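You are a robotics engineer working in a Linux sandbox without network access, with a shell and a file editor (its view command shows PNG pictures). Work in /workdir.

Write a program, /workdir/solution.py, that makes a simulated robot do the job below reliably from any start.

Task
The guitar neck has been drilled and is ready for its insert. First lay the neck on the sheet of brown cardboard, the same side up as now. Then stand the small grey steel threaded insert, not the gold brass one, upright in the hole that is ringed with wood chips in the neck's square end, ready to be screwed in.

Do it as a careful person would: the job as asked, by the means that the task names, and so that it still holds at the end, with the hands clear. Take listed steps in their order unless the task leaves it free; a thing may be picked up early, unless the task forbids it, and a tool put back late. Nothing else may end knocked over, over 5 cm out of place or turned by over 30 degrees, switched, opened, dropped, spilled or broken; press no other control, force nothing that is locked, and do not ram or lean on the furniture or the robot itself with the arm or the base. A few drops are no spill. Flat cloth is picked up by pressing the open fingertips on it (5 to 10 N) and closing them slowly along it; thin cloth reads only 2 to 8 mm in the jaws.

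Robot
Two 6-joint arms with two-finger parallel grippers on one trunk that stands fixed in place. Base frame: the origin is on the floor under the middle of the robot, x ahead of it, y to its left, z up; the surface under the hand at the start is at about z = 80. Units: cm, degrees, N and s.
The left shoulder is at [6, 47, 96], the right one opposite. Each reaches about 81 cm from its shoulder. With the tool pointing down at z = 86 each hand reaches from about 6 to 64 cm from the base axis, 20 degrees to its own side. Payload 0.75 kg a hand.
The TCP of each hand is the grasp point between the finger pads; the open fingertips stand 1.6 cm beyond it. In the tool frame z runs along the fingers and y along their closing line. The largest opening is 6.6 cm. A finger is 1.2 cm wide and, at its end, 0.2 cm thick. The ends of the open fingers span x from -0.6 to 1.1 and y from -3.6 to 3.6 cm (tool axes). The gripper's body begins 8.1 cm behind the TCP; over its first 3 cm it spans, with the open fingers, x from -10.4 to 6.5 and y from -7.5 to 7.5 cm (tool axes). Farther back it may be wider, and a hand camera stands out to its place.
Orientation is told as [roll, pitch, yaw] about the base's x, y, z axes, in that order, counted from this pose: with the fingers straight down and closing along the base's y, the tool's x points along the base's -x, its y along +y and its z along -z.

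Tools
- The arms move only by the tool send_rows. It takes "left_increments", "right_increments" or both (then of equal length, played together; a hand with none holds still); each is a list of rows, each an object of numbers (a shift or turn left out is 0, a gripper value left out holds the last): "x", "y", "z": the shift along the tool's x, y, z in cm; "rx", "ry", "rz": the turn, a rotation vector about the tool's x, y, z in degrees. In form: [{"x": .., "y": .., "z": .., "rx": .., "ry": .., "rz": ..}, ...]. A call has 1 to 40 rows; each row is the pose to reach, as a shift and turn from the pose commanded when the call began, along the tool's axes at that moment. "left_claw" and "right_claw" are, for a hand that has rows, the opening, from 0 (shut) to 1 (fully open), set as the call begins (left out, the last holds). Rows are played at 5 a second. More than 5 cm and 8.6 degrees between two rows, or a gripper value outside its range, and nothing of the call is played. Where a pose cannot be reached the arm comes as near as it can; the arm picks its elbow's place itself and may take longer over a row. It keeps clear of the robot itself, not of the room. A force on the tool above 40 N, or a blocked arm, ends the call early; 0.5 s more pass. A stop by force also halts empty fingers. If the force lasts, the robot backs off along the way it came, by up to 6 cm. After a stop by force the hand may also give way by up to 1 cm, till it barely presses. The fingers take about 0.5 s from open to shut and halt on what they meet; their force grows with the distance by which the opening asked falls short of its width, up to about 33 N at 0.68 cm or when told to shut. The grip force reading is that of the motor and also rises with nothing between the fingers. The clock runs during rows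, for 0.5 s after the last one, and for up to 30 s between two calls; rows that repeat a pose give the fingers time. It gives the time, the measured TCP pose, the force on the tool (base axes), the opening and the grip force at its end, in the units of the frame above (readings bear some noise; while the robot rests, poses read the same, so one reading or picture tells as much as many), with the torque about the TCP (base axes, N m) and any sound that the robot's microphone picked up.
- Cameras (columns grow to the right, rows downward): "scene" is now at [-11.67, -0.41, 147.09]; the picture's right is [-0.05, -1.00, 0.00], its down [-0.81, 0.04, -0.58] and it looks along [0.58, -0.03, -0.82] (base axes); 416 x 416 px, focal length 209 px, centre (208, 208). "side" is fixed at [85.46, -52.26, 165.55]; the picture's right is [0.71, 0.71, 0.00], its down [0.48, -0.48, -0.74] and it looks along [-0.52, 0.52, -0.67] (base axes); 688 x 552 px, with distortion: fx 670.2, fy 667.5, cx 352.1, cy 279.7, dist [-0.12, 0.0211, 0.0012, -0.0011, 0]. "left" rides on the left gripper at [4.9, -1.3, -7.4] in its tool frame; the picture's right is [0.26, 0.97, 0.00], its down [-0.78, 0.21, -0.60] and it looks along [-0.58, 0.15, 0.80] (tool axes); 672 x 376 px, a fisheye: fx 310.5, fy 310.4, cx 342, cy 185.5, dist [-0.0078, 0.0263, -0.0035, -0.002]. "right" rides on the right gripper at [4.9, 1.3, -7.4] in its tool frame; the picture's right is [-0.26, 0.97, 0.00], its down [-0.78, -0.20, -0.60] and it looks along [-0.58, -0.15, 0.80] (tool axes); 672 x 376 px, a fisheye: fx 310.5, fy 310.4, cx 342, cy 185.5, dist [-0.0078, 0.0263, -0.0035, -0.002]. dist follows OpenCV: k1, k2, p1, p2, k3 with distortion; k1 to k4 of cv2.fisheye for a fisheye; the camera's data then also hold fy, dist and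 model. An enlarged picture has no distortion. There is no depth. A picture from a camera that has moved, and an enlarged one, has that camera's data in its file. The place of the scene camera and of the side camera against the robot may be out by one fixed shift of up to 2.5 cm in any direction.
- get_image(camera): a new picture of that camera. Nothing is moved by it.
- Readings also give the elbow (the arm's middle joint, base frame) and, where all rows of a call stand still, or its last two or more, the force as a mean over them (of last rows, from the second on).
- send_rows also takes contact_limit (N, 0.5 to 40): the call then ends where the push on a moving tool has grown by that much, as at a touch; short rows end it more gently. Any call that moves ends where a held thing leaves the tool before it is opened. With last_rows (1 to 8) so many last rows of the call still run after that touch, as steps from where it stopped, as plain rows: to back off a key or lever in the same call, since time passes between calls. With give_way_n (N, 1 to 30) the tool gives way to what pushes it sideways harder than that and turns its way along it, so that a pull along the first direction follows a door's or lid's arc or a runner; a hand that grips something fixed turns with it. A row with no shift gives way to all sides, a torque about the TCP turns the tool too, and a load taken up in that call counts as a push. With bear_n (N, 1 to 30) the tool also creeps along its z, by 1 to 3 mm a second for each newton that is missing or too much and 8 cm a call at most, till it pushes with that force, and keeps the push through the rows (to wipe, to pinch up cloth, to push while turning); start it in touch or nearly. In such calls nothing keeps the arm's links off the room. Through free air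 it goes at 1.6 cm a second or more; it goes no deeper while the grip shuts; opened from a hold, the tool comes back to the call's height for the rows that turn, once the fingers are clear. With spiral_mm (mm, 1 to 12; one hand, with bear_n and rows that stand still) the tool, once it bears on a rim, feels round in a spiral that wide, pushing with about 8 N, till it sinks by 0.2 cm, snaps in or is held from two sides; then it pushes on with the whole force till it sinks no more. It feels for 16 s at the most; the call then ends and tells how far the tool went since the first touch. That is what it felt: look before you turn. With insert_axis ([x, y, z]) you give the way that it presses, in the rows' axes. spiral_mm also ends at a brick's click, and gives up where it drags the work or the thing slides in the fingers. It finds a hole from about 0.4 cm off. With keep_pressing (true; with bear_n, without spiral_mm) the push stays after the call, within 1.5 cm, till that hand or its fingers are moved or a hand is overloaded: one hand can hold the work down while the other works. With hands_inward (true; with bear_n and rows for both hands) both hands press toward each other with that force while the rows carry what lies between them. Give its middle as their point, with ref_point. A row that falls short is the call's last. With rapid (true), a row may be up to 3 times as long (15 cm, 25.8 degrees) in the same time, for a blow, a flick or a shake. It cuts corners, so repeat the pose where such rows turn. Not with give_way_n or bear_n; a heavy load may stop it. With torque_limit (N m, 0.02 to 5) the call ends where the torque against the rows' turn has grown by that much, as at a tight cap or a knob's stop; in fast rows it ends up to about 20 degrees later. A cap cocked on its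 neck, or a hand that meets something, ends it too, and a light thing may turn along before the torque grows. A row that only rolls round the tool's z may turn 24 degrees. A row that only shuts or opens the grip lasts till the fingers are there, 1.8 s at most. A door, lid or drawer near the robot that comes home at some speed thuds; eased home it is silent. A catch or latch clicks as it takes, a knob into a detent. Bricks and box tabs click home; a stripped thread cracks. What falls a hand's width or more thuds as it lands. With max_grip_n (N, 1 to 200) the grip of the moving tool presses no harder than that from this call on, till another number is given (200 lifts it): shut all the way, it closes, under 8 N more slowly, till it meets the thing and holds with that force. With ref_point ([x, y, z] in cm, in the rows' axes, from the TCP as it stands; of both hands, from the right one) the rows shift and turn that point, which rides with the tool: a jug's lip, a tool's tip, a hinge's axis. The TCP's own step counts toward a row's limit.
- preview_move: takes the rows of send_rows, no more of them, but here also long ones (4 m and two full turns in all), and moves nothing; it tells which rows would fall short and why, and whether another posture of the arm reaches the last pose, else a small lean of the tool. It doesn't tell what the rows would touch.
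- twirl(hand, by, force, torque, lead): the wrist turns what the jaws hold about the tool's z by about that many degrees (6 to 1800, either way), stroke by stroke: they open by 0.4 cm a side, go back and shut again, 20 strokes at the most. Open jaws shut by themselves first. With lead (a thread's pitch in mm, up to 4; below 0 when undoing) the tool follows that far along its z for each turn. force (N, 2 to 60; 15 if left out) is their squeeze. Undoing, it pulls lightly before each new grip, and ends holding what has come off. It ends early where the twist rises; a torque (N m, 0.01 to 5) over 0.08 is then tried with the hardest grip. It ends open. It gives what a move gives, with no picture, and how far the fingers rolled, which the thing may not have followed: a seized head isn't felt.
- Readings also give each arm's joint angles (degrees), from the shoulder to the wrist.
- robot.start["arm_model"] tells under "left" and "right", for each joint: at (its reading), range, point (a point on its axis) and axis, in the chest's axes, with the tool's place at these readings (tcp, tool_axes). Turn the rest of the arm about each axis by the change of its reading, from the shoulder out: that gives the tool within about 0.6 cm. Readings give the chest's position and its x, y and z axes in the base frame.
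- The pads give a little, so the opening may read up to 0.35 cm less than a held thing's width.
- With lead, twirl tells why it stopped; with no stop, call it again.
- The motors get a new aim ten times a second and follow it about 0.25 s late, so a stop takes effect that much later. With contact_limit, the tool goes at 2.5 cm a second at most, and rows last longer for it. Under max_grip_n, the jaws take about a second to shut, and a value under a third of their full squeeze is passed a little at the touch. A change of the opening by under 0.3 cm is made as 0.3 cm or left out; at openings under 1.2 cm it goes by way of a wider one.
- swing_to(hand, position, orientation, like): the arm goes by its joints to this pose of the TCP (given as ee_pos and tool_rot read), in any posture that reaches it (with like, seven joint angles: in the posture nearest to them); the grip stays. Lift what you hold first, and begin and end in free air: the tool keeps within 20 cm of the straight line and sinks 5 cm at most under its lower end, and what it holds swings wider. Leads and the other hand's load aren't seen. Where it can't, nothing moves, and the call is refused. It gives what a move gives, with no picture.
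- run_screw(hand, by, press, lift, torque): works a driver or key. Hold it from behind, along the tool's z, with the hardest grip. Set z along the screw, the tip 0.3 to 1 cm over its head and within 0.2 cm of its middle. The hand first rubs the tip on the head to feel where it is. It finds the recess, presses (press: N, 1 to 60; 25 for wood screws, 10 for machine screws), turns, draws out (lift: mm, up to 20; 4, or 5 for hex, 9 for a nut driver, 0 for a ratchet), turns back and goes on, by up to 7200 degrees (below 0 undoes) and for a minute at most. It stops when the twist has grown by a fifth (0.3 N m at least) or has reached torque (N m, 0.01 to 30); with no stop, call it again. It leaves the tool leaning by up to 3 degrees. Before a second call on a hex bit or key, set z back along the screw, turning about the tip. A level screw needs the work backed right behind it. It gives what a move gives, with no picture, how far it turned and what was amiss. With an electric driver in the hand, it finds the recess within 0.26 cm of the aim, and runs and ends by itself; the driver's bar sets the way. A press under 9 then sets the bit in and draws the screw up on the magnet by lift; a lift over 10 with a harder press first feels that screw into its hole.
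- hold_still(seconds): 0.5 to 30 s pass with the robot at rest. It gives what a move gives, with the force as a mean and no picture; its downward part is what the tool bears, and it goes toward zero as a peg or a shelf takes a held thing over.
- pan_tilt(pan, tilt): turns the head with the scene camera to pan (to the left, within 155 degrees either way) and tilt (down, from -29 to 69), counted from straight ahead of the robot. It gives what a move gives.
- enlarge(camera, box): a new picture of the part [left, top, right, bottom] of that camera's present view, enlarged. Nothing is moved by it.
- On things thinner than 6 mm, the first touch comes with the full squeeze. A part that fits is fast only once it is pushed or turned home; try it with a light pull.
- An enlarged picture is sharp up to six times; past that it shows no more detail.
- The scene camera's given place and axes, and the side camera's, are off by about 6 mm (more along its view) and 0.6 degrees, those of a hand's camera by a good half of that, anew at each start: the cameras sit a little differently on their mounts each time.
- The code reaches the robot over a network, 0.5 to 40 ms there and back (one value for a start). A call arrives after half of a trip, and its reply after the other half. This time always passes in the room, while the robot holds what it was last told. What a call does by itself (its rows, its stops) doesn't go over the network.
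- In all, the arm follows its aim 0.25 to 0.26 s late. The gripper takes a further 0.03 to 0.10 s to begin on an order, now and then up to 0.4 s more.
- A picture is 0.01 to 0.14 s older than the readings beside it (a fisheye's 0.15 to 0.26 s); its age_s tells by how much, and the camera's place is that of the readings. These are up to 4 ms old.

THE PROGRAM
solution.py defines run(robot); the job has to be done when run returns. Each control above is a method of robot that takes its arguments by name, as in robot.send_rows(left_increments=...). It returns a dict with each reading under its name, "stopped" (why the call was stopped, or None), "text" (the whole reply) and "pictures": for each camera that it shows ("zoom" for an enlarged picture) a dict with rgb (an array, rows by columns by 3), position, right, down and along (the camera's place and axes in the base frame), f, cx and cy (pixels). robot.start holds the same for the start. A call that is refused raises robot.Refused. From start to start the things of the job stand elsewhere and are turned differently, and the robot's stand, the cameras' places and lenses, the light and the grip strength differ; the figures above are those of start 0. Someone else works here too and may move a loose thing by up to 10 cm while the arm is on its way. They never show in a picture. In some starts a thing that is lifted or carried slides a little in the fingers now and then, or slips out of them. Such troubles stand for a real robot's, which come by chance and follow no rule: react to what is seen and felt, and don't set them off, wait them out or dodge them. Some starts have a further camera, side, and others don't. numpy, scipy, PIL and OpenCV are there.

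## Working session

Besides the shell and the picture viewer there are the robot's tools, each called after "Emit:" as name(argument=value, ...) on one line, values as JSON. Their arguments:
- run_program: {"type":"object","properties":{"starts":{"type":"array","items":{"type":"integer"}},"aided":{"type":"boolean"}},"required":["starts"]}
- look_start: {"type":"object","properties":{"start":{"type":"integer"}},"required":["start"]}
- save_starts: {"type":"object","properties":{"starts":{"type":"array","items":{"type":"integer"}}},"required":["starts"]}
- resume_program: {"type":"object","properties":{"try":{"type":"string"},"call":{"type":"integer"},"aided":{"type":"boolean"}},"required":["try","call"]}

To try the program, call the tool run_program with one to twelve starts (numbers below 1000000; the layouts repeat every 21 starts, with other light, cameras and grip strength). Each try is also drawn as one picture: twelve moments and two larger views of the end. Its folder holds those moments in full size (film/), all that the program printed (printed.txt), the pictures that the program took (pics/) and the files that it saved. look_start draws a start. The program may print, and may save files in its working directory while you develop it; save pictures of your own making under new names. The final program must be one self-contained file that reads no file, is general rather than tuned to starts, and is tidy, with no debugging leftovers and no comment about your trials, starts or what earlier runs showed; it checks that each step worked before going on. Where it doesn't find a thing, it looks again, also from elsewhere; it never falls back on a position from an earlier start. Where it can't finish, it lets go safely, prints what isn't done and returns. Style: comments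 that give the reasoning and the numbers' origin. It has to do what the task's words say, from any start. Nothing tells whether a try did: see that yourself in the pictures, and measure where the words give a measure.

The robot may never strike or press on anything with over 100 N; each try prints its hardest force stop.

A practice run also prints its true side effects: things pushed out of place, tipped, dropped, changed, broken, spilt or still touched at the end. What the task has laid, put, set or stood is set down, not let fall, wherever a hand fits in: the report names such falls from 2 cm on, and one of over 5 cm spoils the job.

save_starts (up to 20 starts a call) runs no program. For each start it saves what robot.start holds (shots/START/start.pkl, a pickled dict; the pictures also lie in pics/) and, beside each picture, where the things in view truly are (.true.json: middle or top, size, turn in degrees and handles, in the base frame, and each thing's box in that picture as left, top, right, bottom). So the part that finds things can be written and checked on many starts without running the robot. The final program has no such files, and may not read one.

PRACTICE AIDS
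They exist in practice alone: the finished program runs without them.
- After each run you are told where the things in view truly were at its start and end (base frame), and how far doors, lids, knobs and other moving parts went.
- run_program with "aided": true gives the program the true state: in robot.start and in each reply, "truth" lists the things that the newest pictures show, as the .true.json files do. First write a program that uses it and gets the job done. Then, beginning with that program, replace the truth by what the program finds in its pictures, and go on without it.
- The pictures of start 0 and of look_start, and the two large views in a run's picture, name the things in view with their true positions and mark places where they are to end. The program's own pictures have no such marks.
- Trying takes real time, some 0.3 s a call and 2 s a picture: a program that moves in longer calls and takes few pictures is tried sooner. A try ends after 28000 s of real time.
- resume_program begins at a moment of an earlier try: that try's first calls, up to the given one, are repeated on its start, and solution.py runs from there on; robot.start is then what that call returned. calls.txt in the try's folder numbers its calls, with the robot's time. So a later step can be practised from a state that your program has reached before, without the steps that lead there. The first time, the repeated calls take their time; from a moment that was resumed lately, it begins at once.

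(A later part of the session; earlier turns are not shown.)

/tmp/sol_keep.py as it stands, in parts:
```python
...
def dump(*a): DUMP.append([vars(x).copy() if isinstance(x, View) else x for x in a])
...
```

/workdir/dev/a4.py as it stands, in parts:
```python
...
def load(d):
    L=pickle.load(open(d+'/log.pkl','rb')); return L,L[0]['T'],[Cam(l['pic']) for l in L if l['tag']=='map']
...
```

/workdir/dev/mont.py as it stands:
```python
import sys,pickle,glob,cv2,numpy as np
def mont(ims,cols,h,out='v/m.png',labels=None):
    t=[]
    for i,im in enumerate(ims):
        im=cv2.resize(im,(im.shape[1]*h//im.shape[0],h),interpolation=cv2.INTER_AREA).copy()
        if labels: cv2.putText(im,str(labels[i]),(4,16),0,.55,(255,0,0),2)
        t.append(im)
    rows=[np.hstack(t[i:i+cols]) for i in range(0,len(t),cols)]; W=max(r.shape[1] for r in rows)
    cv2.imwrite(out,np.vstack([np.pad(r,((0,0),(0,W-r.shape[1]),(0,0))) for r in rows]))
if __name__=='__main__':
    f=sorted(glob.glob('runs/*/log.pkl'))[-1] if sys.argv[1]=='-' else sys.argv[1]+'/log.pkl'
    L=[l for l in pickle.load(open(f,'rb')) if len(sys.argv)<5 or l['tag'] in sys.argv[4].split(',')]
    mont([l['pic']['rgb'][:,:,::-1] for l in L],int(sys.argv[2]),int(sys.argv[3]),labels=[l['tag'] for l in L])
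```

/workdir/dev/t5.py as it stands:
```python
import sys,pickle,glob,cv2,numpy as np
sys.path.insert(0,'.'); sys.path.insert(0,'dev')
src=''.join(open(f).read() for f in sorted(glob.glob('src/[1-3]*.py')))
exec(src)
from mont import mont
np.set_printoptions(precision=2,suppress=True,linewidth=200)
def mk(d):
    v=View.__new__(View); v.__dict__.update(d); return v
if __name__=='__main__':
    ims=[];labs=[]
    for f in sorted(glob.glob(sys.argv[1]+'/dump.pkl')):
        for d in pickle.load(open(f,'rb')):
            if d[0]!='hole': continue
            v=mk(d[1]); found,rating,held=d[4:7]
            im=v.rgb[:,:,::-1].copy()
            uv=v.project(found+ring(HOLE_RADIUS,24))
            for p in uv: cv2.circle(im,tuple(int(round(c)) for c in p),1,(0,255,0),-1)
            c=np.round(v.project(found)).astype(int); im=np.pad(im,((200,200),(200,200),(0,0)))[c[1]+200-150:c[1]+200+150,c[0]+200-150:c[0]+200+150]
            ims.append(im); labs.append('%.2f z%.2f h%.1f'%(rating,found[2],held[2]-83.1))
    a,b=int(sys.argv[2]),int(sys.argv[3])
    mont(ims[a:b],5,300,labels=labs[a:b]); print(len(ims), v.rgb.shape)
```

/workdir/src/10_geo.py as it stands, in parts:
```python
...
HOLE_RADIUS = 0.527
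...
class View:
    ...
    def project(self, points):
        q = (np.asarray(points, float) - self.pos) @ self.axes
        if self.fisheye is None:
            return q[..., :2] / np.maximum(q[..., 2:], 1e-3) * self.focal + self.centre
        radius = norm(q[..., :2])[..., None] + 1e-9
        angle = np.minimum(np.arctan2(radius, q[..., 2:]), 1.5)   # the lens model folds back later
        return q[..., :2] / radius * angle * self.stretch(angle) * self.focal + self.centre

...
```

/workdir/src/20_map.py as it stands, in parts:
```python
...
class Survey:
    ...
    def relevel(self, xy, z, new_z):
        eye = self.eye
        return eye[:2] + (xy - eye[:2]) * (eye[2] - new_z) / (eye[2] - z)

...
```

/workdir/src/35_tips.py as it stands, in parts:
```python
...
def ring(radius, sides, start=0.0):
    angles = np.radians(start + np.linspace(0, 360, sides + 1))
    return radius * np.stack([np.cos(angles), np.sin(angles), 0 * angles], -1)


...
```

```bash
cd /workdir; cat src/60_insert.py
```

```text
# ---------------------------------------------------------------- step 2: the insert

PINCH_OPENING = 3.0                     # 0.9 of room on either side of the insert
PINCH_FORCE = 20
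SOCKET_FIT, HOLE_FIT = 0.68, 0.2        # true fits rate about 0.85 and 0.45, false ones 0.5 and 0.1
# The edges of the fingers at that opening, and the camera's lower corners, in tool axes.
HULL = np.array([[x, side * y, 1.7 - back] for back in np.arange(0, 8, 0.7) for side in (-1, 1)
                 for x in (-0.1 - 0.22 * back, 0.95 + 0.2 * back)
                 for y in (0.6, PINCH_OPENING / 2 + 0.2 + 0.42 * back)]
                + [[6.5, y, -8.1] for y in np.arange(-3.5, 3.6, 1)])


def pinch_pose(base, axes):
    """The pads' middle, 0.4 behind the tips, meets the insert 0.9 over its foot.

    That keeps the tips' lower corner 0.3 off the ground at any lean.
    """
    return base + 0.9 * UP + 0.4 * axes[:, 2], axes


def pinch_cost(hand, survey, base, axes):
    """How awkward a pinch is, in stretch and in room for the fingers; over 10 it won't do."""
    tip, _ = pinch_pose(base, axes)
    span, points = hand.span(tip, axes), tip + (HULL - TIP) @ axes.T
    obstacles = [(outside_neck(survey.neck, points), SHEET_Z + NECK_HEIGHT)]
    if survey.brass is not None:
        obstacles.append((norm(points[:, :2] - survey.brass[:2]) - INSERT_RADIUS, SHEET_Z + INSERT_HEIGHT))
    room = min(np.maximum(beside, points[:, 2] - top).min() for beside, top in obstacles)
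    if base[2] > SHEET_Z + 1:                       # on the neck, nothing else is as high
        room = 1
    return 0.3 * max(span - EASY_SPAN, 0) ** 2 + 10 * max(span - MAX_SPAN, 0) + 14 * max(0.8 - room, 0)


def best_pinch(hand, survey, base, lean, swerves=range(-90, 91, 15)):
    """The least awkward axes at this lean, and their cost; fingers in line with the arm are best."""
    toward = heading(base - hand.shoulder)
    choices = [(leaning(toward + swerve, lean), 0.03 * abs(swerve)) for swerve in swerves]
    return min(((axes, extra + pinch_cost(hand, survey, base, axes)) for axes, extra in choices),
               key=lambda choice: choice[1])


def staging_spots(survey):
    """Level places for the insert: on the sheet, or on the free bench in front of it."""
    sheet = survey.sheet
    spots = (sheet.origin + grid((-26, -33), (15, 33.1), 1.5)).reshape(-1, 2)
    spots = spots[(np.abs(inside_sheet(sheet, spots)) > 2) & (outside_neck(survey.neck, spots) > 3)]
    return at_height(spots, surface_z(sheet, spots))


def plan_insert(rig, survey):
    """The hand, its axes at either end, and where the insert goes next.

    The insert stays upright only if the hand leans alike at both ends, and from more than
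    about 30 degrees the chips hide the hole. One that needs more is first fetched nearer.
    """
    steel, hole = survey.steel, at_height(survey.neck.origin, SHEET_Z + NECK_HEIGHT)
    setter = min(rig.hands, key=lambda hand: norm(hole - hand.shoulder))

    def route(hand, lean, targets, extras):
        first, cost = best_pinch(hand, survey, steel, lean)
        ends = [best_pinch(hand, survey, target, lean, [0]) for target in targets]
        i = np.argmin([more + extra for (_, more), extra in zip(ends, extras)])
        return cost + ends[i][1] + extras[i], hand, first, ends[i][0], targets[i]

    best = min((route(setter, lean, [hole], [0.06 * abs(lean - 18)]) for lean in range(12, 31, 2)),
               key=lambda r: r[0])
    log('direct', best[0], np.degrees(np.arccos(-best[2][2, 2])))
    if best[0] > 3.5:
        routes, spots = [best] if best[0] < 10 else [], staging_spots(survey)
        onward = np.array([min(best_pinch(setter, survey, spot, lean, [0])[1] + 0.1 * (lean - 20)
                               for lean in (20, 28)) for spot in spots])
        onward += 0.08 * norm(spots - steel) + 0.04 * norm(spots - hole) + 2 * (spots[:, 2] < SHEET_Z)
        for hand in rig.hands:
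            lean = min(range(12, 57, 2), key=lambda lean: best_pinch(hand, survey, steel, lean)[1] + 0.12 * lean)
            routes.append(route(hand, lean, spots, onward + 0.03 * lean))
        best = min(routes, key=lambda r: r[0])
        log('staged', best[0], best[1].name, np.degrees(np.arccos(-best[2][2, 2])), best[4])
    if best[0] > 40:
        raise Trouble("no hand can reach the steel insert")
    return best[1:]


def close_look(hand, point, radius=1.9):
    """An enlarged picture; at a radius of 1.9 it has all the detail that the camera gives."""
    whole = hand.corrected(hand.rig.robot.start["pictures"][hand.name], hand.first)
    return hand.corrected(hand.rig.enlarge(hand.name, whole, point, radius))


def see_insert(hand, base, axis, reach, view=None):
    """The foot and the axis of the insert that is about here."""
    top = base + INSERT_HEIGHT * axis
    view = view or close_look(hand, top, max(1.9, reach + 0.8))
    if unit(view.pos - top) @ axis < 0.2:           # past 78 degrees its top is too thin a sliver to fit
        return base, axis
    for tilt in (0, 15, -15, 30, -30):              # in the jaws it can only tip about their line
        guess = turn(tilt * hand.axes[:, 1]) @ axis
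        found, found_axis, rating = find_socket(view, top, reach, guess)
        log('socket', found - top, np.degrees(found_axis[:2]), round(float(rating), 2), tilt)
        as_expected = norm(found - top) < 0.3 and tilt_of(tipping(axis).T @ found_axis) < 5
        dump('socket', view, top, reach, guess, found, found_axis, rating)
        if rating > SOCKET_FIT - 0.2 * as_expected:
            return found - INSERT_HEIGHT * found_axis, found_axis
    raise Trouble("the steel insert is not where it was expected")


def tilt_of(axis):
    return np.degrees(np.arccos(min(axis[2], 1)))


class Pinch:
    """The insert in one hand's fingers."""

    def __init__(self, hand):
        self.hand, self.rig = hand, hand.rig
        self.foot = self.axis = None                # in tool axes, from the fingertips

    def holding(self):
        return abs(self.hand.read("opening") - 2 * INSERT_RADIUS + 0.1) < 0.25

    def held(self):
        tip, axes = self.hand.pose()
        return tip + axes @ self.foot, axes @ self.axis

    def measure(self, view=None):
        base, axis = see_insert(self.hand, *self.held(), 0.7, view)
        tip, axes = self.hand.pose()
        self.foot, self.axis = (base - tip) @ axes, axis @ axes
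        log('held', self.foot, tilt_of(axis))
        return base, axis

    def pose_for(self, base, axes=None):
        axes = self.hand.axes if axes is None else axes
        return base - axes @ self.foot, axes

    def take(self, base, axes):
        """Come down on an insert that stands on level ground."""
        hand = self.hand
        hand.grip(PINCH_OPENING)
        tip, _ = pinch_pose(base, axes)
        hand.rise(tip[2] + 9)
        hand.move(tip + 9 * UP - 1.5 * axes[:, 2] * [1, 1, 0], axes, step=4)
        for height, reach in ((4, 2.2), (1.6, 0.7)):
            hand.move(tip + height * UP, step=1.2)
            found, axis = see_insert(hand, base, UP, reach)
            if tilt_of(axis) > 12:
                raise Trouble("the steel insert does not stand upright")
            # Standing on level ground, the insert is a plumb line and a landmark for this posture.
            askew = base[2] > SHEET_Z + 1 and tilt_of(axis) > 4         # it may perch on the hole's rim
            hand.true_up(found, base, np.eye(3) if askew else tipping(axis).T)
        hand.move(tip + 0.7 * UP, step=0.3)
        self.close(*see_insert(hand, base, UP, 0.7))

    def close(self, base, axis):
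        hand = self.hand
        hand.move(*pinch_pose(base, hand.axes), step=0.3)
        self.rig.relax([hand])
        hand.grip(0, PINCH_FORCE)
        if not self.holding():
            raise Trouble("the fingers missed the steel insert")
        tip, axes = hand.pose()
        self.foot, self.axis = (base - tip) @ axes * [1, 0, 1], axis @ axes
        return self.measure()

    def carry(self, survey, base, axes):
        """Only as high as the way needs, so that it has little to fall if it slips."""
        hand, start = self.hand, self.held()[0]
        line = np.linspace(start, base, 60)
        floor = np.where(outside_neck(survey.neck, line) < 3.5, SHEET_Z + NECK_HEIGHT, SHEET_Z)
        if survey.brass is not None and norm(line[:, :2] - survey.brass[:2]).min() < 4:
            floor = np.maximum(floor, SHEET_Z + INSERT_HEIGHT)
        height = max(floor.max() + 1.4, base[2])
        hand.move(*self.pose_for(at_height(start, height)), step=0.5)
        swing = axes @ hand.axes.T
        hand.move(*self.pose_for(at_height(base, height), axes), step=1.5)
        # What the readings are off by comes from the arm's joints, and turns with the arm.
        hand.twist = swing @ hand.twist @ swing.T
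        if height > base[2] + 0.3:
            hand.move(*self.pose_for(base, axes), step=0.5)

    def straighten(self):
        """Where the insert has tipped in the jaws, tip the hand the other way."""
        base, axis = self.held()
        if tilt_of(axis) > 2.5:
            self.hand.move(*self.pose_for(base, tipping(axis).T @ self.hand.pose()[1]))

    def above(self, base, height):
        """Go to a height on the way down to a place, and tell by how much that was missed.

        The way slants a little toward the arm, so that the elbow keeps folding: a joint that
        stops or turns back sticks in its friction, and the hand ends 0.1 to 0.3 aside.
        """
        ahead = unit(at_height(base - self.hand.shoulder, 0.0))
        goal = base + height * UP + 0.15 * max(height, 0) * ahead
        self.hand.move(*self.pose_for(goal), step=0.25)
        return self.held()[0] - goal

    def set_down(self, base):
        """Down in short steps till the ground holds the insert back, and let go."""
        for height in (0.6, -0.1, -0.4, -0.8):
            if self.above(base, height)[2] > 0.13 and height < 0:
                break
        self.let_go()

    def let_go(self):
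        """Open, and see how the insert stands."""
        base, axis = self.held()
        self.rig.release({self.hand: PINCH_OPENING})
        self.foot = self.axis = None
        return see_insert(self.hand, base, UP, 0.7)

    def sight_hole(self, hole, reach):
        """The hole and the held insert in one picture, so that the camera's errors cancel."""
        base, axis = self.held()
        view = close_look(self.hand, (hole + base + INSERT_HEIGHT * axis) / 2, 1.8 + reach)
        base, axis = self.measure(view)
        found, rating = find_hole(view, view.relevel(hole, SHEET_Z + NECK_HEIGHT), reach)
        dump('hole', view, hole, reach, found, rating, self.held()[0])
        log('hole', found, found - hole, round(float(rating), 2))
        # The insert's own outline is round too.
        middle = base + INSERT_HEIGHT / 2 * axis
        apart = norm(np.cross(middle - view.pos, unit(found - view.pos)))
        log('apart', apart)
        return found if rating > HOLE_FIT and apart > INSERT_RADIUS else None

    def aim_at(self, hole, reach):
        """Sight the hole from higher and lower till two looks agree; lower, the insert hides it."""
        last = None
        for height in (2.2, 1.7, 2.1, 1.6, 2.5, 1.8, 2.5, 1.8):
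            self.above(hole, height)
            found = self.sight_hole(hole, reach)
            if found is not None:
                if last is not None and norm((found - last)[:2]) < 0.1:
                    return (found + last) / 2
                hole, last, reach = found, found if reach < 1 else None, 0.4
            elif last is None:
                reach = 2.2
            self.straighten()
        raise Trouble("the hole is not to be seen")

    def seat(self, hole):
        """Steer the insert into the hole's mouth, where it centres itself from up to 0.15 off.

        It is brought just down to the wood and no farther: pressing would bend the wrist
        outward and drag the neck along. Each move ends some 0.07 off at random, so the
        descent is repeated till one ends near enough, allowing for the mean miss so far.
        """
        misses = [np.zeros(3)] * 2
        for attempt in range(14):
            hole = self.aim_at(hole, 0.4 if attempt else 2.2)
            tell(self.rig, 'over')
            for height in (0.7, 0.05):
                misses.append(self.above(hole - np.mean(misses, 0) * [1, 1, 0], height))
                log('down', height, self.held()[0] - hole)
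            miss = self.held()[0] - hole
            if norm(miss[:2]) < 0.09 + 0.005 * attempt and miss[2] < 0.25 + 0.03 * attempt:
                base, axis = self.let_go()
                log('RESULT', base - hole, tilt_of(axis))
                tell(self.rig, 'open')
                # From 0.2 off it perches on the rim, about 7 degrees askew.
                if norm((base - hole)[:2]) < 0.16 and tilt_of(axis) < 3:
                    return
                self.close(base, axis)
            self.hand.move(*self.pose_for(self.held()[0] + 1.2 * UP), step=0.3)
        raise Trouble("the insert would not seat")


def move_insert(rig, survey):
    """Take the steel insert to the hole, or first nearer. Tells whether it is in the hole."""
    hand, first, last, target = plan_insert(rig, survey)
    for other in set(rig.hands) - {hand}:
        other.park()
    steel, to_hole = survey.steel, target[2] > SHEET_Z + 1
    pinch, general = Pinch(hand), (hand.twist, hand.offset)
    try:
        pinch.take(steel, first)
        tell(rig, 'taken')
        pinch.carry(survey, target + (2.2 if to_hole else 1.4) * UP, last)
        if to_hole:
            pinch.seat(target)
        else:
            pinch.measure()
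            pinch.straighten()
            pinch.set_down(target)
    except Trouble as trouble:
        log('TROUBLE in hand', trouble, hand.read('opening')); tell(rig, 'trouble')
        if pinch.holding():                         # back to where it stood, before looking again
            pinch.carry(survey, steel + 1.4 * UP, first)
            pinch.set_down(steel)
        raise
    finally:
        hand.twist, hand.offset = general           # the insert was a landmark only for this trip
        if hand.shut:
            rig.release({hand: PINCH_OPENING})
        tip, axes = hand.pose()
        hand.move(tip + 3 * UP, axes, step=0.5)
    return to_hole


def search_by_hand(rig, survey):
    """Where the head doesn't see the steel insert, look from above: behind the neck, then wider."""
    line = survey.neck.world([[along, 0] for along in range(53)])
    for behind, hand in itertools.product((3, -7, 13), rig.hands):
        spot = line[np.argmin(np.abs(line[:, 1] - survey.sheet.origin[1] - 15 * hand.side))]
        spot = at_height(spot + [behind, 0], SHEET_Z)
        # What lies 14 beyond the fingertips shows in the top of the picture, clear of them.
        poses = [(spot - 14 * axes[:, 2], axes) for axes in (leaning(-15 * hand.side, lean) for lean in range(0, 46, 5))]
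        pose = next((pose for pose in poses if hand.span(*pose) < EASY_SPAN + 2), None)
        if pose is None:
            continue
        hand.grip(FULL_OPENING)
        hand.move(*pose, step=4)
        close = Survey([hand.locate(survey)])
        close.sheet, close.neck = survey.sheet, survey.neck
        for foot in close.find_inserts()[0]:
            log('candidate', foot)
            if norm(foot - spot) < 22:              # farther off, the socket is too small to fit
                with contextlib.suppress(Trouble):
                    see_insert(hand, foot, UP, 1.2)
                    return foot
        hand.park()
    raise Trouble("the steel insert is not to be seen")
```

```bash
cd /workdir; cat dev/t19.py; cat dev/t10.py; cat dev/sum.py; grep -n "TROUBLE\|hole\|STOP\|survey" runs/037_start2/log.txt | cut -c1-200 | head -90
```

```text
import sys
sys.path.insert(0,'dev')
from t5 import *
H=[d for d in pickle.load(open(sys.argv[1]+'/dump.pkl','rb')) if d[0]=='hole']
ims=[];labs=[]
for d in H[:16]:
    v=mk(d[1]); m,r=find_hole(v,v.relevel(d[2],83.1),d[3]); print('%.2f'%r,m,end=' | ')
for d in [H[i] for i in eval(sys.argv[2])]:
    v=mk(d[1]); m,r=find_hole(v,v.relevel(d[2],83.1),d[3])
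    im=v.rgb[:,:,::-1].copy(); c=np.round(v.project(m)).astype(int); K=4
    im=cv2.resize(np.pad(im,((200,200),(200,200),(0,0)))[c[1]+140:c[1]+260,c[0]+140:c[0]+260],None,fx=K,fy=K,interpolation=cv2.INTER_CUBIC)
    for p in (v.project(m+ring(HOLE_RADIUS,24))-c+60.5)*K: cv2.circle(im,tuple(int(x) for x in p),1,(0,255,0),-1)
    ims.append(im); labs.append('%.2f'%r)
mont(ims,3,420,labels=labs)
import sys,time
sys.path.insert(0,'dev')
import t5
from t5 import *
if len(sys.argv)>2: t5.PRIOR=float(sys.argv[2])
E=[]
for f in sorted(sum([glob.glob(g+'/dump.pkl') for g in sys.argv[1].split(',')],[])):
    D=pickle.load(open(f,'rb')); H=[d for d in D if d[0]=='hole']
    if not H: continue
    last=[d for d in D if d[0]=='socket'][-1]; foot=last[5]-1.3*last[6]
    out=[]
    for d in H[-3:]:
        v=mk(d[1]); m,r=find_hole(v,v.relevel(d[2],83.1),d[3]); out.append('%s %.2f%s'%(m-foot,r,'w' if d[3]>1 else ' ')); E.append(np.r_[m-foot,r,d[3]>1,d[4]-foot])
    print(f[9:-9].ljust(8),*out)
E=np.array(E)
for w in (0,1): e=E[E[:,4]==w]; print('wide',w,'new mean',e[:,:4].mean(0),'sd',e[:,:4].std(0),'old mean',e[:,5:].mean(0),'sd',e[:,5:].std(0))
import sys,glob,re
runs=sorted(glob.glob('runs/*_start*'))
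n=int(sys.argv[1]); keys=sys.argv[2].split(',') if len(sys.argv)>2 else ['TROUBLE','STOP','RESULT','DONE','FAILED','direct','staged','Error','line ']
for r in runs[-n:]:
    print('==',r)
    L=open(r+'/log.txt').readlines(); last=[l for l in L if l.startswith('TRUTH survey')][-1:]
    for l in L+[l.replace('survey','end',1) for l in last]:
        if l.startswith('TRUTH end') or (l.startswith('TRUTH') and any(k.startswith('TRUTH') and l.startswith(k) for k in keys)):
            T=eval(l[l.index('['):]); print('  ',l.split()[1],[(t[0],t[1],t[3]) for t in T if t[0]=='steel' or (t[0]=='neck' and t[3] is None)])
        elif any(k in l for k in keys) and not l.startswith('TRUTH'): print('  ',re.sub(r'(\.\d\d)\d+',r'\1',l.rstrip())[:170])
1:survey neck [20.8  13.41] 89.10067099678697 sheet [52.35  5.04] 91.5 steel [43.52 -4.12 80.4 ] [43.32  5.84 80.4 ] 1.0261307392665002
2:TRUTH survey [('guitar', [23.9, 39.6, 81.3], 89.0, 0), ('steel', [46.9, -4.1, 81.0], 92.0, 0), ('neck', [23.7, 13.3, 80.9], 89.0, None)]
25:STOP stopped in row 7 (right hand): the held thing left the tool; the commanded pose is now the measured one [('right', array([22.25,  4.63, 84.15]), 0.0), ('left', array([23.03, 46.1 , 83.7 ]), 4.
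32:TROUBLE a move was cut short: stopped in row 7 (right hand): the held thing left the tool; the commanded pose is now the measured one
36:survey neck [22.22  8.04] 88.86441017323843 sheet [52.74  5.45] 91.5 steel [44.02 -3.81 80.4 ] [43.78  6.16 80.4 ] 1.0040279834849928
37:TRUTH survey [('guitar', [25.1, 33.7, 81.3], 89.0, 0), ('steel', [46.9, -4.1, 81.0], 92.0, 0), ('neck', [24.7, 7.4, 80.9], 89.0, None)]
52:STOP stopped in row 6 (right hand): the held thing left the tool; the commanded pose is now the measured one [('right', array([23.58,  0.22, 84.17]), 0.0), ('left', array([24.43, 41.78, 83.9 ]), 4.
59:TROUBLE a move was cut short: stopped in row 6 (right hand): the held thing left the tool; the commanded pose is now the measured one
63:survey neck [23.03  2.98] 88.89321587561449 sheet [52.54  5.24] 91.5 steel [43.72 -3.97 80.4 ] [43.57  6.01 80.4 ] 1.0017082694483932
64:TRUTH survey [('guitar', [26.2, 29.0, 81.3], 89.0, 0), ('steel', [46.9, -4.1, 81.0], 92.0, 0), ('neck', [25.8, 2.6, 80.9], 89.0, None)]
98:survey neck [ 47.98 -16.16] 83.66659168250293 sheet [52.54  5.44] 91.5 steel [43.8  -3.95 80.4 ] [43.57  6.02 80.4 ] 0.9621530154552258
99:TRUTH survey [('guitar', [54.0, 9.9, 81.7], 84.0, 0), ('steel', [47.0, -4.1, 81.0], 92.0, 0), ('neck', [51.3, -16.3, 81.3], 84.0, None)]
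120:hole [ 47.99 -14.01  83.58] [0.01 2.14 0.48] 0.09
125:hole [ 48.23 -13.94  83.1 ] [0.25 2.21 0.  ] 0.0
130:hole [ 47.93 -14.06  83.69] [-0.05  2.1   0.59] 0.11
135:hole [ 48.1  -16.22  83.1 ] [ 0.12 -0.07  0.  ] 0.0
140:hole [ 48.04 -13.96  83.53] [0.06 2.19 0.43] 0.1
145:hole [ 48.02 -13.98  83.46] [0.04 2.18 0.36] 0.09
150:hole [ 48.25 -13.78  83.16] [0.27 2.38 0.06] 0.08
155:hole [ 50.45 -15.13  83.5 ] [2.47 1.03 0.4 ] 0.44
157:TROUBLE in hand the hole is not to be seen 1.11
169:TROUBLE the hole is not to be seen
172:survey neck [ 47.81 -16.37] 83.77323161458732 sheet [52.34  5.24] 91.5 steel [43.59 -4.06 80.4 ] [43.39  5.84 80.4 ] 0.9814139530875846
173:TRUTH survey [('guitar', [54.0, 9.9, 81.7], 84.0, 0), ('steel', [46.9, -4.0, 81.0], 80.0, 0), ('neck', [51.3, -16.3, 81.3], 84.0, None)]
194:hole [ 47.81 -14.17  83.53] [-0.    2.21  0.43] 0.12
199:hole [ 47.88 -16.38  83.1 ] [ 0.07 -0.    0.  ] 0.0
204:hole [ 47.94 -16.38  83.1 ] [ 0.13 -0.01  0.  ] 0.0
209:hole [ 47.94 -16.36  83.1 ] [0.12 0.02 0.  ] 0.0
214:hole [ 47.84 -14.15  83.46] [0.03 2.22 0.36] 0.09
219:hole [ 47.88 -16.4   83.1 ] [ 0.07 -0.03  0.  ] 0.0
224:hole [ 47.91 -14.09  83.55] [0.09 2.28 0.45] 0.1
229:hole [ 48.01 -14.18  83.1 ] [0.19 2.19 0.  ] 0.0
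231:TROUBLE in hand the hole is not to be seen 1.11
243:TROUBLE the hole is not to be seen
246:survey neck [ 48.26 -15.94] 83.60931599519846 sheet [52.73  5.65] 91.5 steel [43.99 -3.79 80.4 ] [43.84  6.18 80.4 ] 0.9631492194558299
247:TRUTH survey [('guitar', [54.0, 10.0, 81.7], 84.0, 0), ('steel', [46.9, -4.1, 81.0], 79.0, 0), ('neck', [51.3, -16.2, 81.3], 84.0, None)]
268:hole [ 48.36 -13.7   83.38] [0.1  2.24 0.28] 0.08
273:hole [ 48.32 -13.8   83.37] [0.06 2.14 0.27] 0.12
278:hole [ 48.5  -13.61  83.15] [0.24 2.33 0.05] 0.09
283:hole [ 48.22 -13.88  83.69] [-0.04  2.06  0.59] 0.12
288:hole [ 48.54 -13.67  83.25] [0.28 2.27 0.15] 0.1
293:hole [ 48.38 -13.76  83.35] [0.12 2.18 0.25] 0.1
298:hole [ 48.42 -13.71  83.33] [0.16 2.23 0.23] 0.08
303:hole [ 48.16 -13.92  83.65] [-0.1   2.02  0.55] 0.09
305:TROUBLE in hand the hole is not to be seen 1.11
317:TROUBLE the hole is not to be seen
320:survey neck [ 48.01 -16.12] 83.66199252409658 sheet [52.53  5.64] 91.5 steel [43.63 -4.   80.4 ] [43.6   6.06 80.4 ] 1.026721710226688
321:TRUTH survey [('guitar', [54.0, 10.0, 81.7], 84.0, 0), ('steel', [46.8, -4.2, 81.0], 79.0, 0), ('neck', [51.3, -16.2, 81.3], 84.0, None)]
342:hole [ 48.26 -13.7   83.41] [0.25 2.42 0.31] 0.08
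347:hole [ 48.44 -13.69  83.1 ] [0.43 2.43 0.  ] 0.0
352:hole [ 48.33 -13.7   83.28] [0.32 2.42 0.18] 0.05
357:hole [ 48.44 -13.74  83.1 ] [0.44 2.38 0.  ] 0.0
362:hole [ 48.04 -13.9   83.76] [0.03 2.22 0.66] 0.09
367:hole [ 48.46 -13.75  83.1 ] [0.45 2.37 0.  ] 0.0
372:hole [ 48.45 -13.55  83.17] [0.45 2.57 0.07] 0.0
377:hole [ 47.82 -14.09  83.95] [-0.18  2.03  0.85] 0.07
379:TROUBLE in hand the hole is not to be seen 1.13
391:TROUBLE the hole is not to be seen
394:survey neck [ 47.85 -16.33] 83.78426192484923 sheet [52.34  5.44] 91.5 steel [43.48 -4.26 80.4 ] [43.42  5.88 80.4 ] 0.9976412716918099
395:TRUTH survey [('guitar', [54.0, 10.0, 81.7], 84.0, 0), ('steel', [46.8, -4.2, 81.0], 79.0, 0), ('neck', [51.3, -16.2, 81.3], 84.0, None)]
416:hole [ 47.58 -14.4   83.93] [-0.27  1.93  0.83] 0.1
421:hole [ 48.15 -14.06  83.1 ] [0.3  2.28 0.  ] 0.0
426:hole [ 48.89 -13.33  82.03] [ 1.04  3.   -1.07] 0.11
431:hole [ 48.05 -14.1   83.1 ] [0.2  2.23 0.  ] 0.0
436:hole [ 48.23 -13.81  82.94] [ 0.37  2.52 -0.16] 0.07
441:hole [ 48.19 -13.88  83.1 ] [0.34 2.45 0.  ] 0.0
446:hole [ 48.02 -16.35  83.1 ] [ 0.17 -0.02  0.  ] 0.0
451:hole [ 48.01 -13.97  83.2 ] [0.16 2.36 0.1 ] 0.07
453:TROUBLE in hand the hole is not to be seen 1.11
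465:TROUBLE the hole is not to be seen
468:survey neck [ 48.33 -15.92] 83.6147752757651 sheet [52.93  5.65] 91.5 steel [43.91 -3.91 80.4 ] [43.92  6.18 80.4 ] 1.003262949458201
469:TRUTH survey [('guitar', [54.1, 10.0, 81.7], 84.0, 0), ('steel', [46.8, -4.2, 81.0], 106.0, 0), ('neck', [51.4, -16.2, 81.3], 84.0, None)]
490:hole [ 48.52 -15.99  83.11] [ 0.19 -0.06  0.01] 0.49
495:hole [ 48.39 -16.06  83.01] [-0.13 -0.07 -0.1 ] 0.47
500:hole [ 48.49 -16.01  83.17] [0.09 0.04 0.16] 0.47
505:hole [ 48.48 -16.01  83.14] [-0.01  0.   -0.03] 0.47
519:survey neck [ 48.3  -15.99] 83.56691251136063 sheet [52.93  5.65] 91.5 steel [ 48.34 -15.98  83.1 ] [43.92  6.19 80.4 ] 0.9942057042251119
520:TRUTH survey [('guitar', [54.1, 9.9, 81.7], 84.0, 0), ('steel', [51.3, -16.3, 83.7], 95.0, 0), ('neck', [51.3, -16.3, 81.3], 84.0, None)]
```

```bash
cd /workdir; cat dev/t5.py; python3 dev/t5.py runs/037_start2 0 8
```

```text
import sys,pickle,glob,cv2,numpy as np
sys.path.insert(0,'.'); sys.path.insert(0,'dev')
src=''.join(open(f).read() for f in sorted(glob.glob('src/[1-3]*.py')))
exec(src)
from mont import mont
np.set_printoptions(precision=2,suppress=True,linewidth=200)
def mk(d):
    v=View.__new__(View); v.__dict__.update(d); return v
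if __name__=='__main__':
    ims=[];labs=[]
    for f in sorted(glob.glob(sys.argv[1]+'/dump.pkl')):
        for d in pickle.load(open(f,'rb')):
            if d[0]!='hole': continue
            v=mk(d[1]); found,rating,held=d[4:7]
            im=v.rgb[:,:,::-1].copy()
            uv=v.project(found+ring(HOLE_RADIUS,24))
            for p in uv: cv2.circle(im,tuple(int(round(c)) for c in p),1,(0,255,0),-1)
            c=np.round(v.project(found)).astype(int); im=np.pad(im,((200,200),(200,200),(0,0)))[c[1]+200-150:c[1]+200+150,c[0]+200-150:c[0]+200+150]
            ims.append(im); labs.append('%.2f z%.2f h%.1f'%(rating,found[2],held[2]-83.1))
    a,b=int(sys.argv[2]),int(sys.argv[3])
    mont(ims[a:b],5,300,labels=labs[a:b]); print(len(ims), v.rgb.shape)
44 (672, 672, 3)
```

View /workdir/v/m.png

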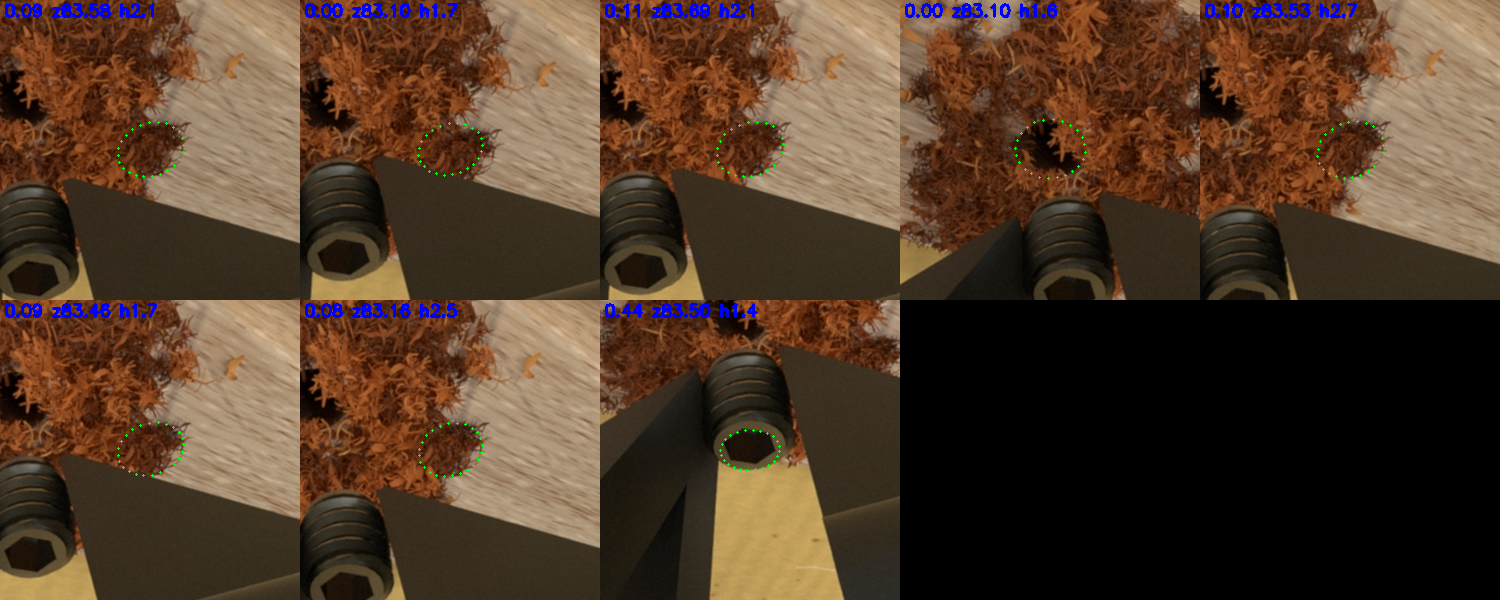

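```bash
cd /workdir; python3 - <<'E'
import sys
sys.path.insert(0,'dev')
from t5 import *
H=[d for d in pickle.load(open('runs/037_start2/dump.pkl','rb')) if d[0]=='hole']
ims=[];labs=[]
for i in (0,3,9,16,24,32,38,39,40,41,42,43):
    d=H[i]; v=mk(d[1]); g=v.relevel(d[2],83.1)
    im=v.rgb[:,:,::-1].copy()
    for p in v.project(g+ring(HOLE_RADIUS,24)): cv2.circle(im,tuple(int(round(c)) for c in p),1,(0,255,0),-1)
    c=np.round(v.project(g)).astype(int); im=np.pad(im,((200,200),(200,200),(0,0)))[c[1]+200-120:c[1]+200+120,c[0]+200-120:c[0]+200+120]
    ims.append(im); labs.append('%d %.2f'%(i,d[5]))
mont(ims,4,380,labels=labs)
E
sed -n 440,510p runs/037_start2/log.txt | cut -c1-170
```

```text
held [-0.05 -0.09  0.52] 0.35923476502128
hole [ 48.19 -13.88  83.1 ] [0.34 2.45 0.  ] 0.0
apart 1.8604573096845762
   right at [ 47.84 -16.09  85.97] miss [-0.06  0.1  -0.09] [-0.26  0.14  0.36] F [1.8, 0.5, -9.4] 1.11
socket [-0.01 -0.02  0.04] [0.23 0.38] 0.98 0
held [-0.05 -0.1   0.48] 0.4429318889016534
hole [ 48.02 -16.35  83.1 ] [ 0.17 -0.02  0.  ] 0.0
apart 2.095616742397343
   right at [ 47.82 -16.22  85.22] miss [ 0.    0.01 -0.1 ] [-0.33  0.08  0.12] F [2.1, 2.1, 6.8] 1.11
socket [ 0.04  0.03 -0.06] [0.16 0.29] 0.98 0
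held [-0.07 -0.09  0.55] 0.3320500117190315
hole [ 48.01 -13.97  83.2 ] [0.16 2.36 0.1 ] 0.07
apart 1.9114668253777254
TROUBLE in hand the hole is not to be seen 1.11
TRUTH trouble [('guitar', [54.0, 10.0, 81.7], 84.0, 0), ('steel', [51.2, -16.1, 85.5], 93.0, 0), ('neck', [51.3, -16.2, 81.3], 84.0, None), ('brass', [46.7, 5.9, 81.0], 9
   right at [ 47.81 -16.25  84.82] miss [-0.01 -0.03 -0.16] [-0.25  0.13 -0.14] F [2.7, 1.8, 6.1] 1.11
   right at [43.06 -4.27 84.9 ] miss [-0.15  0.15 -0.08] [-0.04  0.03  0.13] F [-12.6, -15.4, 0.9] 1.11
   right at [43.19 -4.43 82.14] miss [-0.02 -0.02 -0.14] [-0.15  0.08  0.18] F [1.3, 2.2, 4.9] 1.11
   right at [43.2  -4.49 81.25] miss [-0.08 -0.14 -0.22] [-0.3   0.34 -0.09] F [-3.8, -3.9, 4.8] 1.11
   right at [43.21 -4.44 80.78] miss [-0.   -0.03  0.  ] [-0.08  0.14 -0.18] F [3.4, 2.2, 5.5] 1.11
   right at [43.3  -4.28 80.74] miss [0.09 0.13 0.27] [ 0.22 -0.26  0.2 ] F [3.6, 2.1, 9.4] 1.11
   right at [43.3  -4.27 80.76] miss [0.   0.01 0.02] [0. 0. 0.] F [-3.0, -4.6, -2.2] 1.11
grip [('right', 3.02, 0.1, array([43.16, -4.14, 80.84]))]
socket [-0.15 -0.15  0.16] [-0.04  0.5 ] 0.97 0
   right at [43.73 -3.51 83.5 ] miss [ 0.02  0.03 -0.17] [ 0.07 -0.07 -0.  ] F [2.6, 2.0, -8.1] 3.02
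TROUBLE the hole is not to be seen
TRUTH trouble [('guitar', [54.1, 10.0, 81.7], 84.0, 0), ('steel', [46.8, -4.2, 81.0], 106.0, 0), ('neck', [51.4, -16.2, 81.3], 84.0, None), ('brass', [46.7, 5.9, 81.0], 9
   right at [43.7  -3.5  93.96] miss [-0.03  0.01 -0.04] [ 0.  -0.   0.2] F [1.5, -0.1, -8.4] 3.02
survey neck [ 48.33 -15.92] 83.6147752757651 sheet [52.93  5.65] 91.5 steel [43.91 -3.91 80.4 ] [43.92  6.18 80.4 ] 1.003262949458201
TRUTH survey [('guitar', [54.1, 10.0, 81.7], 84.0, 0), ('steel', [46.8, -4.2, 81.0], 106.0, 0), ('neck', [51.4, -16.2, 81.3], 84.0, None)]
direct 0.12 20.00000000000001
grip [('right', 3.02, 0.0, array([ 24.07, -47.77, 107.84]))]
   right at [43.64 -3.98 90.03] miss [-0.02  0.21  0.1 ] [-0.09  0.13 -0.15] F [-14.7, -15.6, -2.4] 3.02
   right at [43.87 -3.79 84.99] miss [-0.12  0.02  0.06] [-0.08 -0.01  0.02] F [2.3, 1.6, 4.9] 3.02
socket [ 0.07  0.25 -0.22] [ 2.21 -1.24] 0.82 0
   right at [44.01 -3.77 82.51] miss [ 0.01  0.04 -0.02] [ 0.07 -0.04  0.24] F [-13.7, -13.1, 2.2] 3.02
socket [-0.09  0.02  0.03] [-0.88  0.34] 0.92 0
   right at [43.78 -3.97 81.25] miss [-0.22 -0.16 -0.37] [-0.29  0.2   0.09] F [-8.9, -9.8, 1.6] 3.02
socket [-0.11 -0.11 -0.21] [0.01 0.44] 0.94 0
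   right at [43.91 -3.98 80.73] miss [ 0.02 -0.06  0.01] [-0.13 -0.07  0.06] F [-0.1, 0.7, 7.5] 3.02
   right at [43.89 -4.01 80.74] miss [-0.02 -0.02  0.01] [-0.07  0.07 -0.  ] F [-8.6, -8.8, -1.2] 3.02
grip [('right', 1.11, 15.4, array([43.91, -3.89, 80.8 ]))]
socket [0.14 0.09 0.3 ] [-0.02 -0.16] 0.97 0
held [ 0.11 -0.03  0.28] 0.16549250692488177
TRUTH taken [('guitar', [54.1, 10.0, 81.7], 84.0, 0), ('steel', [46.9, -4.2, 81.1], 105.0, 0), ('neck', [51.4, -16.2, 81.3], 84.0, None), ('brass', [46.7, 5.9, 81.0], 92.
   right at [43.93 -3.77 85.63] miss [0.01 0.12 0.03] [ 0.21 -0.06  0.04] F [0.8, 0.5, -8.6] 1.11
   right at [ 48.26 -15.9   85.48] miss [-0.06 -0.02 -0.12] [-0.1   0.22 -0.06] F [16.7, 12.1, -4.0] 1.11
   right at [ 48.71 -15.67  85.61] miss [0.12 0.03 0.01] [ 0.19 -0.18  0.01] F [-15.5, -9.6, 1.3] 1.11
socket [ 0.19  0.08 -0.14] [ 0.  -0.2] 0.97 0
held [-0.03 -0.08  0.48] 0.1975172246567447
hole [ 48.52 -15.99  83.11] [ 0.19 -0.06  0.01] 0.49
apart 1.9853956567406261
   right at [ 48.46 -15.9   85.01] miss [-0.07 -0.01 -0.24] [-0.1   0.22 -0.1 ] F [2.4, 2.1, 5.5] 1.11
socket [-0.17 -0.07  0.12] [ 0.65 -0.04] 0.98 0
held [ 0.1  -0.03  0.3 ] 0.6497304020358341
hole [ 48.39 -16.06  83.01] [-0.13 -0.07 -0.1 ] 0.47
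apart 1.5293873832586846
   right at [ 48.66 -15.82  85.45] miss [0.04 0.03 0.01] [0.01 0.06 0.01] F [1.0, 1.0, -9.2] 1.11
socket [-0.    0.01  0.02] [0.08 0.  ] 0.98 0
held [ 0.08 -0.03  0.29] 0.08283638742225878
hole [ 48.49 -16.01  83.17] [0.09 0.04 0.16] 0.47
apart 1.7632601257221623
   right at [ 48.66 -15.98  85.03] miss [ 0.02 -0.12 -0.05] [ 0.07 -0.02  0.01] F [1.2, 1.7, 5.7] 1.11
socket [ 0.03 -0.02 -0.03] [-0.11 -0.05] 0.97 0
held [ 0.08 -0.06  0.32] 0.11861215684216807
hole [ 48.48 -16.01  83.14] [-0.01  0.   -0.03] 0.47
apart 1.535151680323249
TRUTH over [('guitar', [54.1, 10.0, 81.7], 84.0, 0), ('steel', [51.6, -16.3, 85.3], 93.0, 0), ('neck', [51.4, -16.2, 81.3], 84.0, None), ('brass', [46.7, 5.9, 81.0], 92.0
   right at [ 48.5  -15.89  84.23] miss [-0.01  0.03  0.04] [ 0.13 -0.1  -0.09] F [1.8, 0.2, 4.6] 1.11
down 0.7 [0.08 0.09 0.74]
   right at [ 48.41 -16.01  83.55] miss [-0.01 -0.02  0.01] [ 0.07 -0.02  0.01] F [1.7, 1.9, 5.4] 1.11
```

View /workdir/v/m.png

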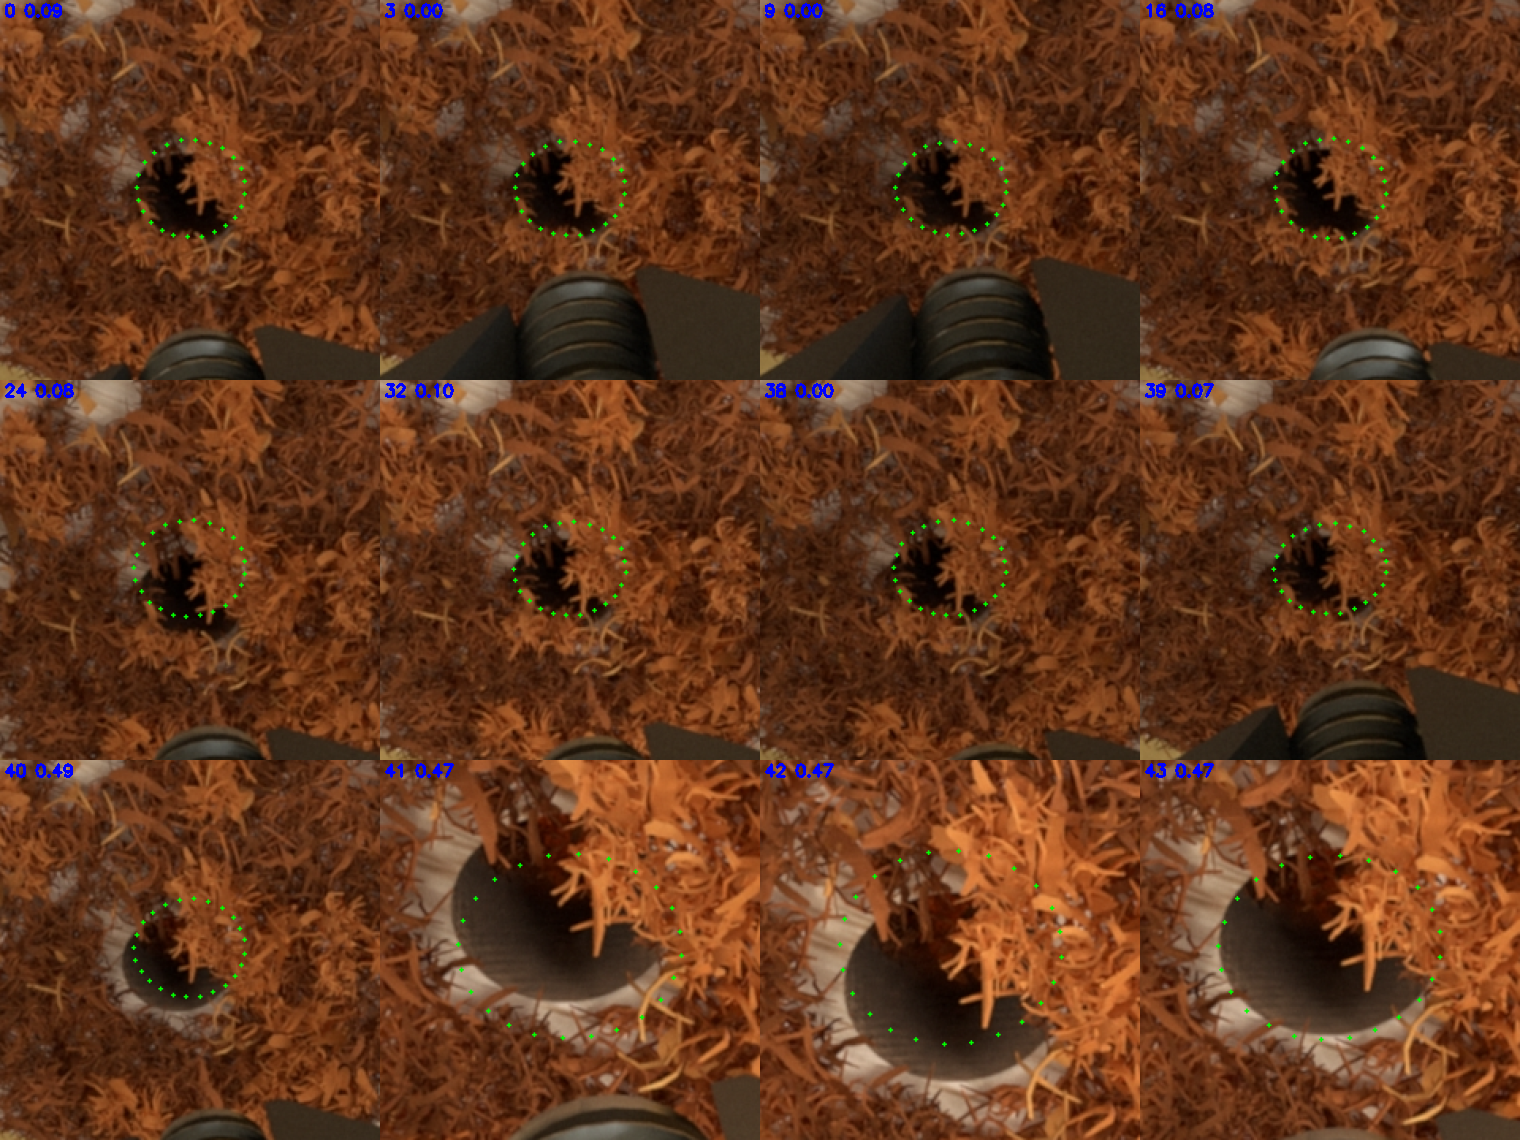

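```bash
cd /workdir; ls dev shots | head -70; cat dev/m4.py; grep -n "pan_tilt\|swing_to" runs/037_start2/calls.txt | cut -c1-120 | head -30; ls runs/037_start2
```

```text
dev:
a1.py
a2.py
a3.py
a4.py
base.py
e1.py
e2.py
e3.py
e4.py
e5.py
e6.py
e7.py
j1.py
m1.py
m2.py
m3.py
m4.py
mont.py
reg.py
sum.py
t1.py
t10.py
t11.py
t12.py
t13.py
t14.py
t15.py
t16.py
t17.py
t18.py
t19.py
t2.py
t3.py
t4.py
t5.py
t6.py
t7.py
t8.py
t9.py

shots:
0
1
10
11
12
13
14
15
16
17
18
19
2
20
21
22
23
24
25
26
27
28
29
3
30
31
32
33

real_run = run
real_survey = Rig.survey
def blind(self):
    s = real_survey(self)
    if inside_sheet(s.sheet, s.neck.world(NECK_RIM)).min() > 0:
        log('head saw', s.steel); s.steel = None
    return s
Rig.survey = blind
real_search = search_by_hand
def search_by_hand(rig, survey):
    r = real_search(rig, survey); log('hand saw', r); return r
def run(robot):
    try: real_run(robot)
    except Exception:
        import traceback; log('Error', traceback.format_exc()[-700:].replace('\n', ' | '))
    finally: save()
1:1 1.3 s swing_to
2:2 3.4 s swing_to
3:3 4.4 s pan_tilt
14:14 9.8 s pan_tilt
54:54 79.2 s swing_to
56:56 83.4 s swing_to
57:57 84.7 s pan_tilt
89:89 130.4 s swing_to
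91:91 134.6 s swing_to
92:92 135.8 s pan_tilt
126:126 188.9 s swing_to
128:128 192.6 s swing_to
129:129 193.6 s pan_tilt
187:187 254.8 s swing_to
188:188 255.9 s pan_tilt
248:248 316.3 s swing_to
249:249 317.5 s pan_tilt
309:309 378.4 s swing_to
310:310 379.6 s pan_tilt
369:369 438.2 s swing_to
370:370 439.3 s pan_tilt
430:430 497.7 s swing_to
431:431 499.0 s pan_tilt
477:477 544.9 s swing_to
478:478 545.9 s pan_tilt
calls.txt
dump.pkl
film
film.png
log.pkl
log.txt
pics
printed.txt
solution.py
```

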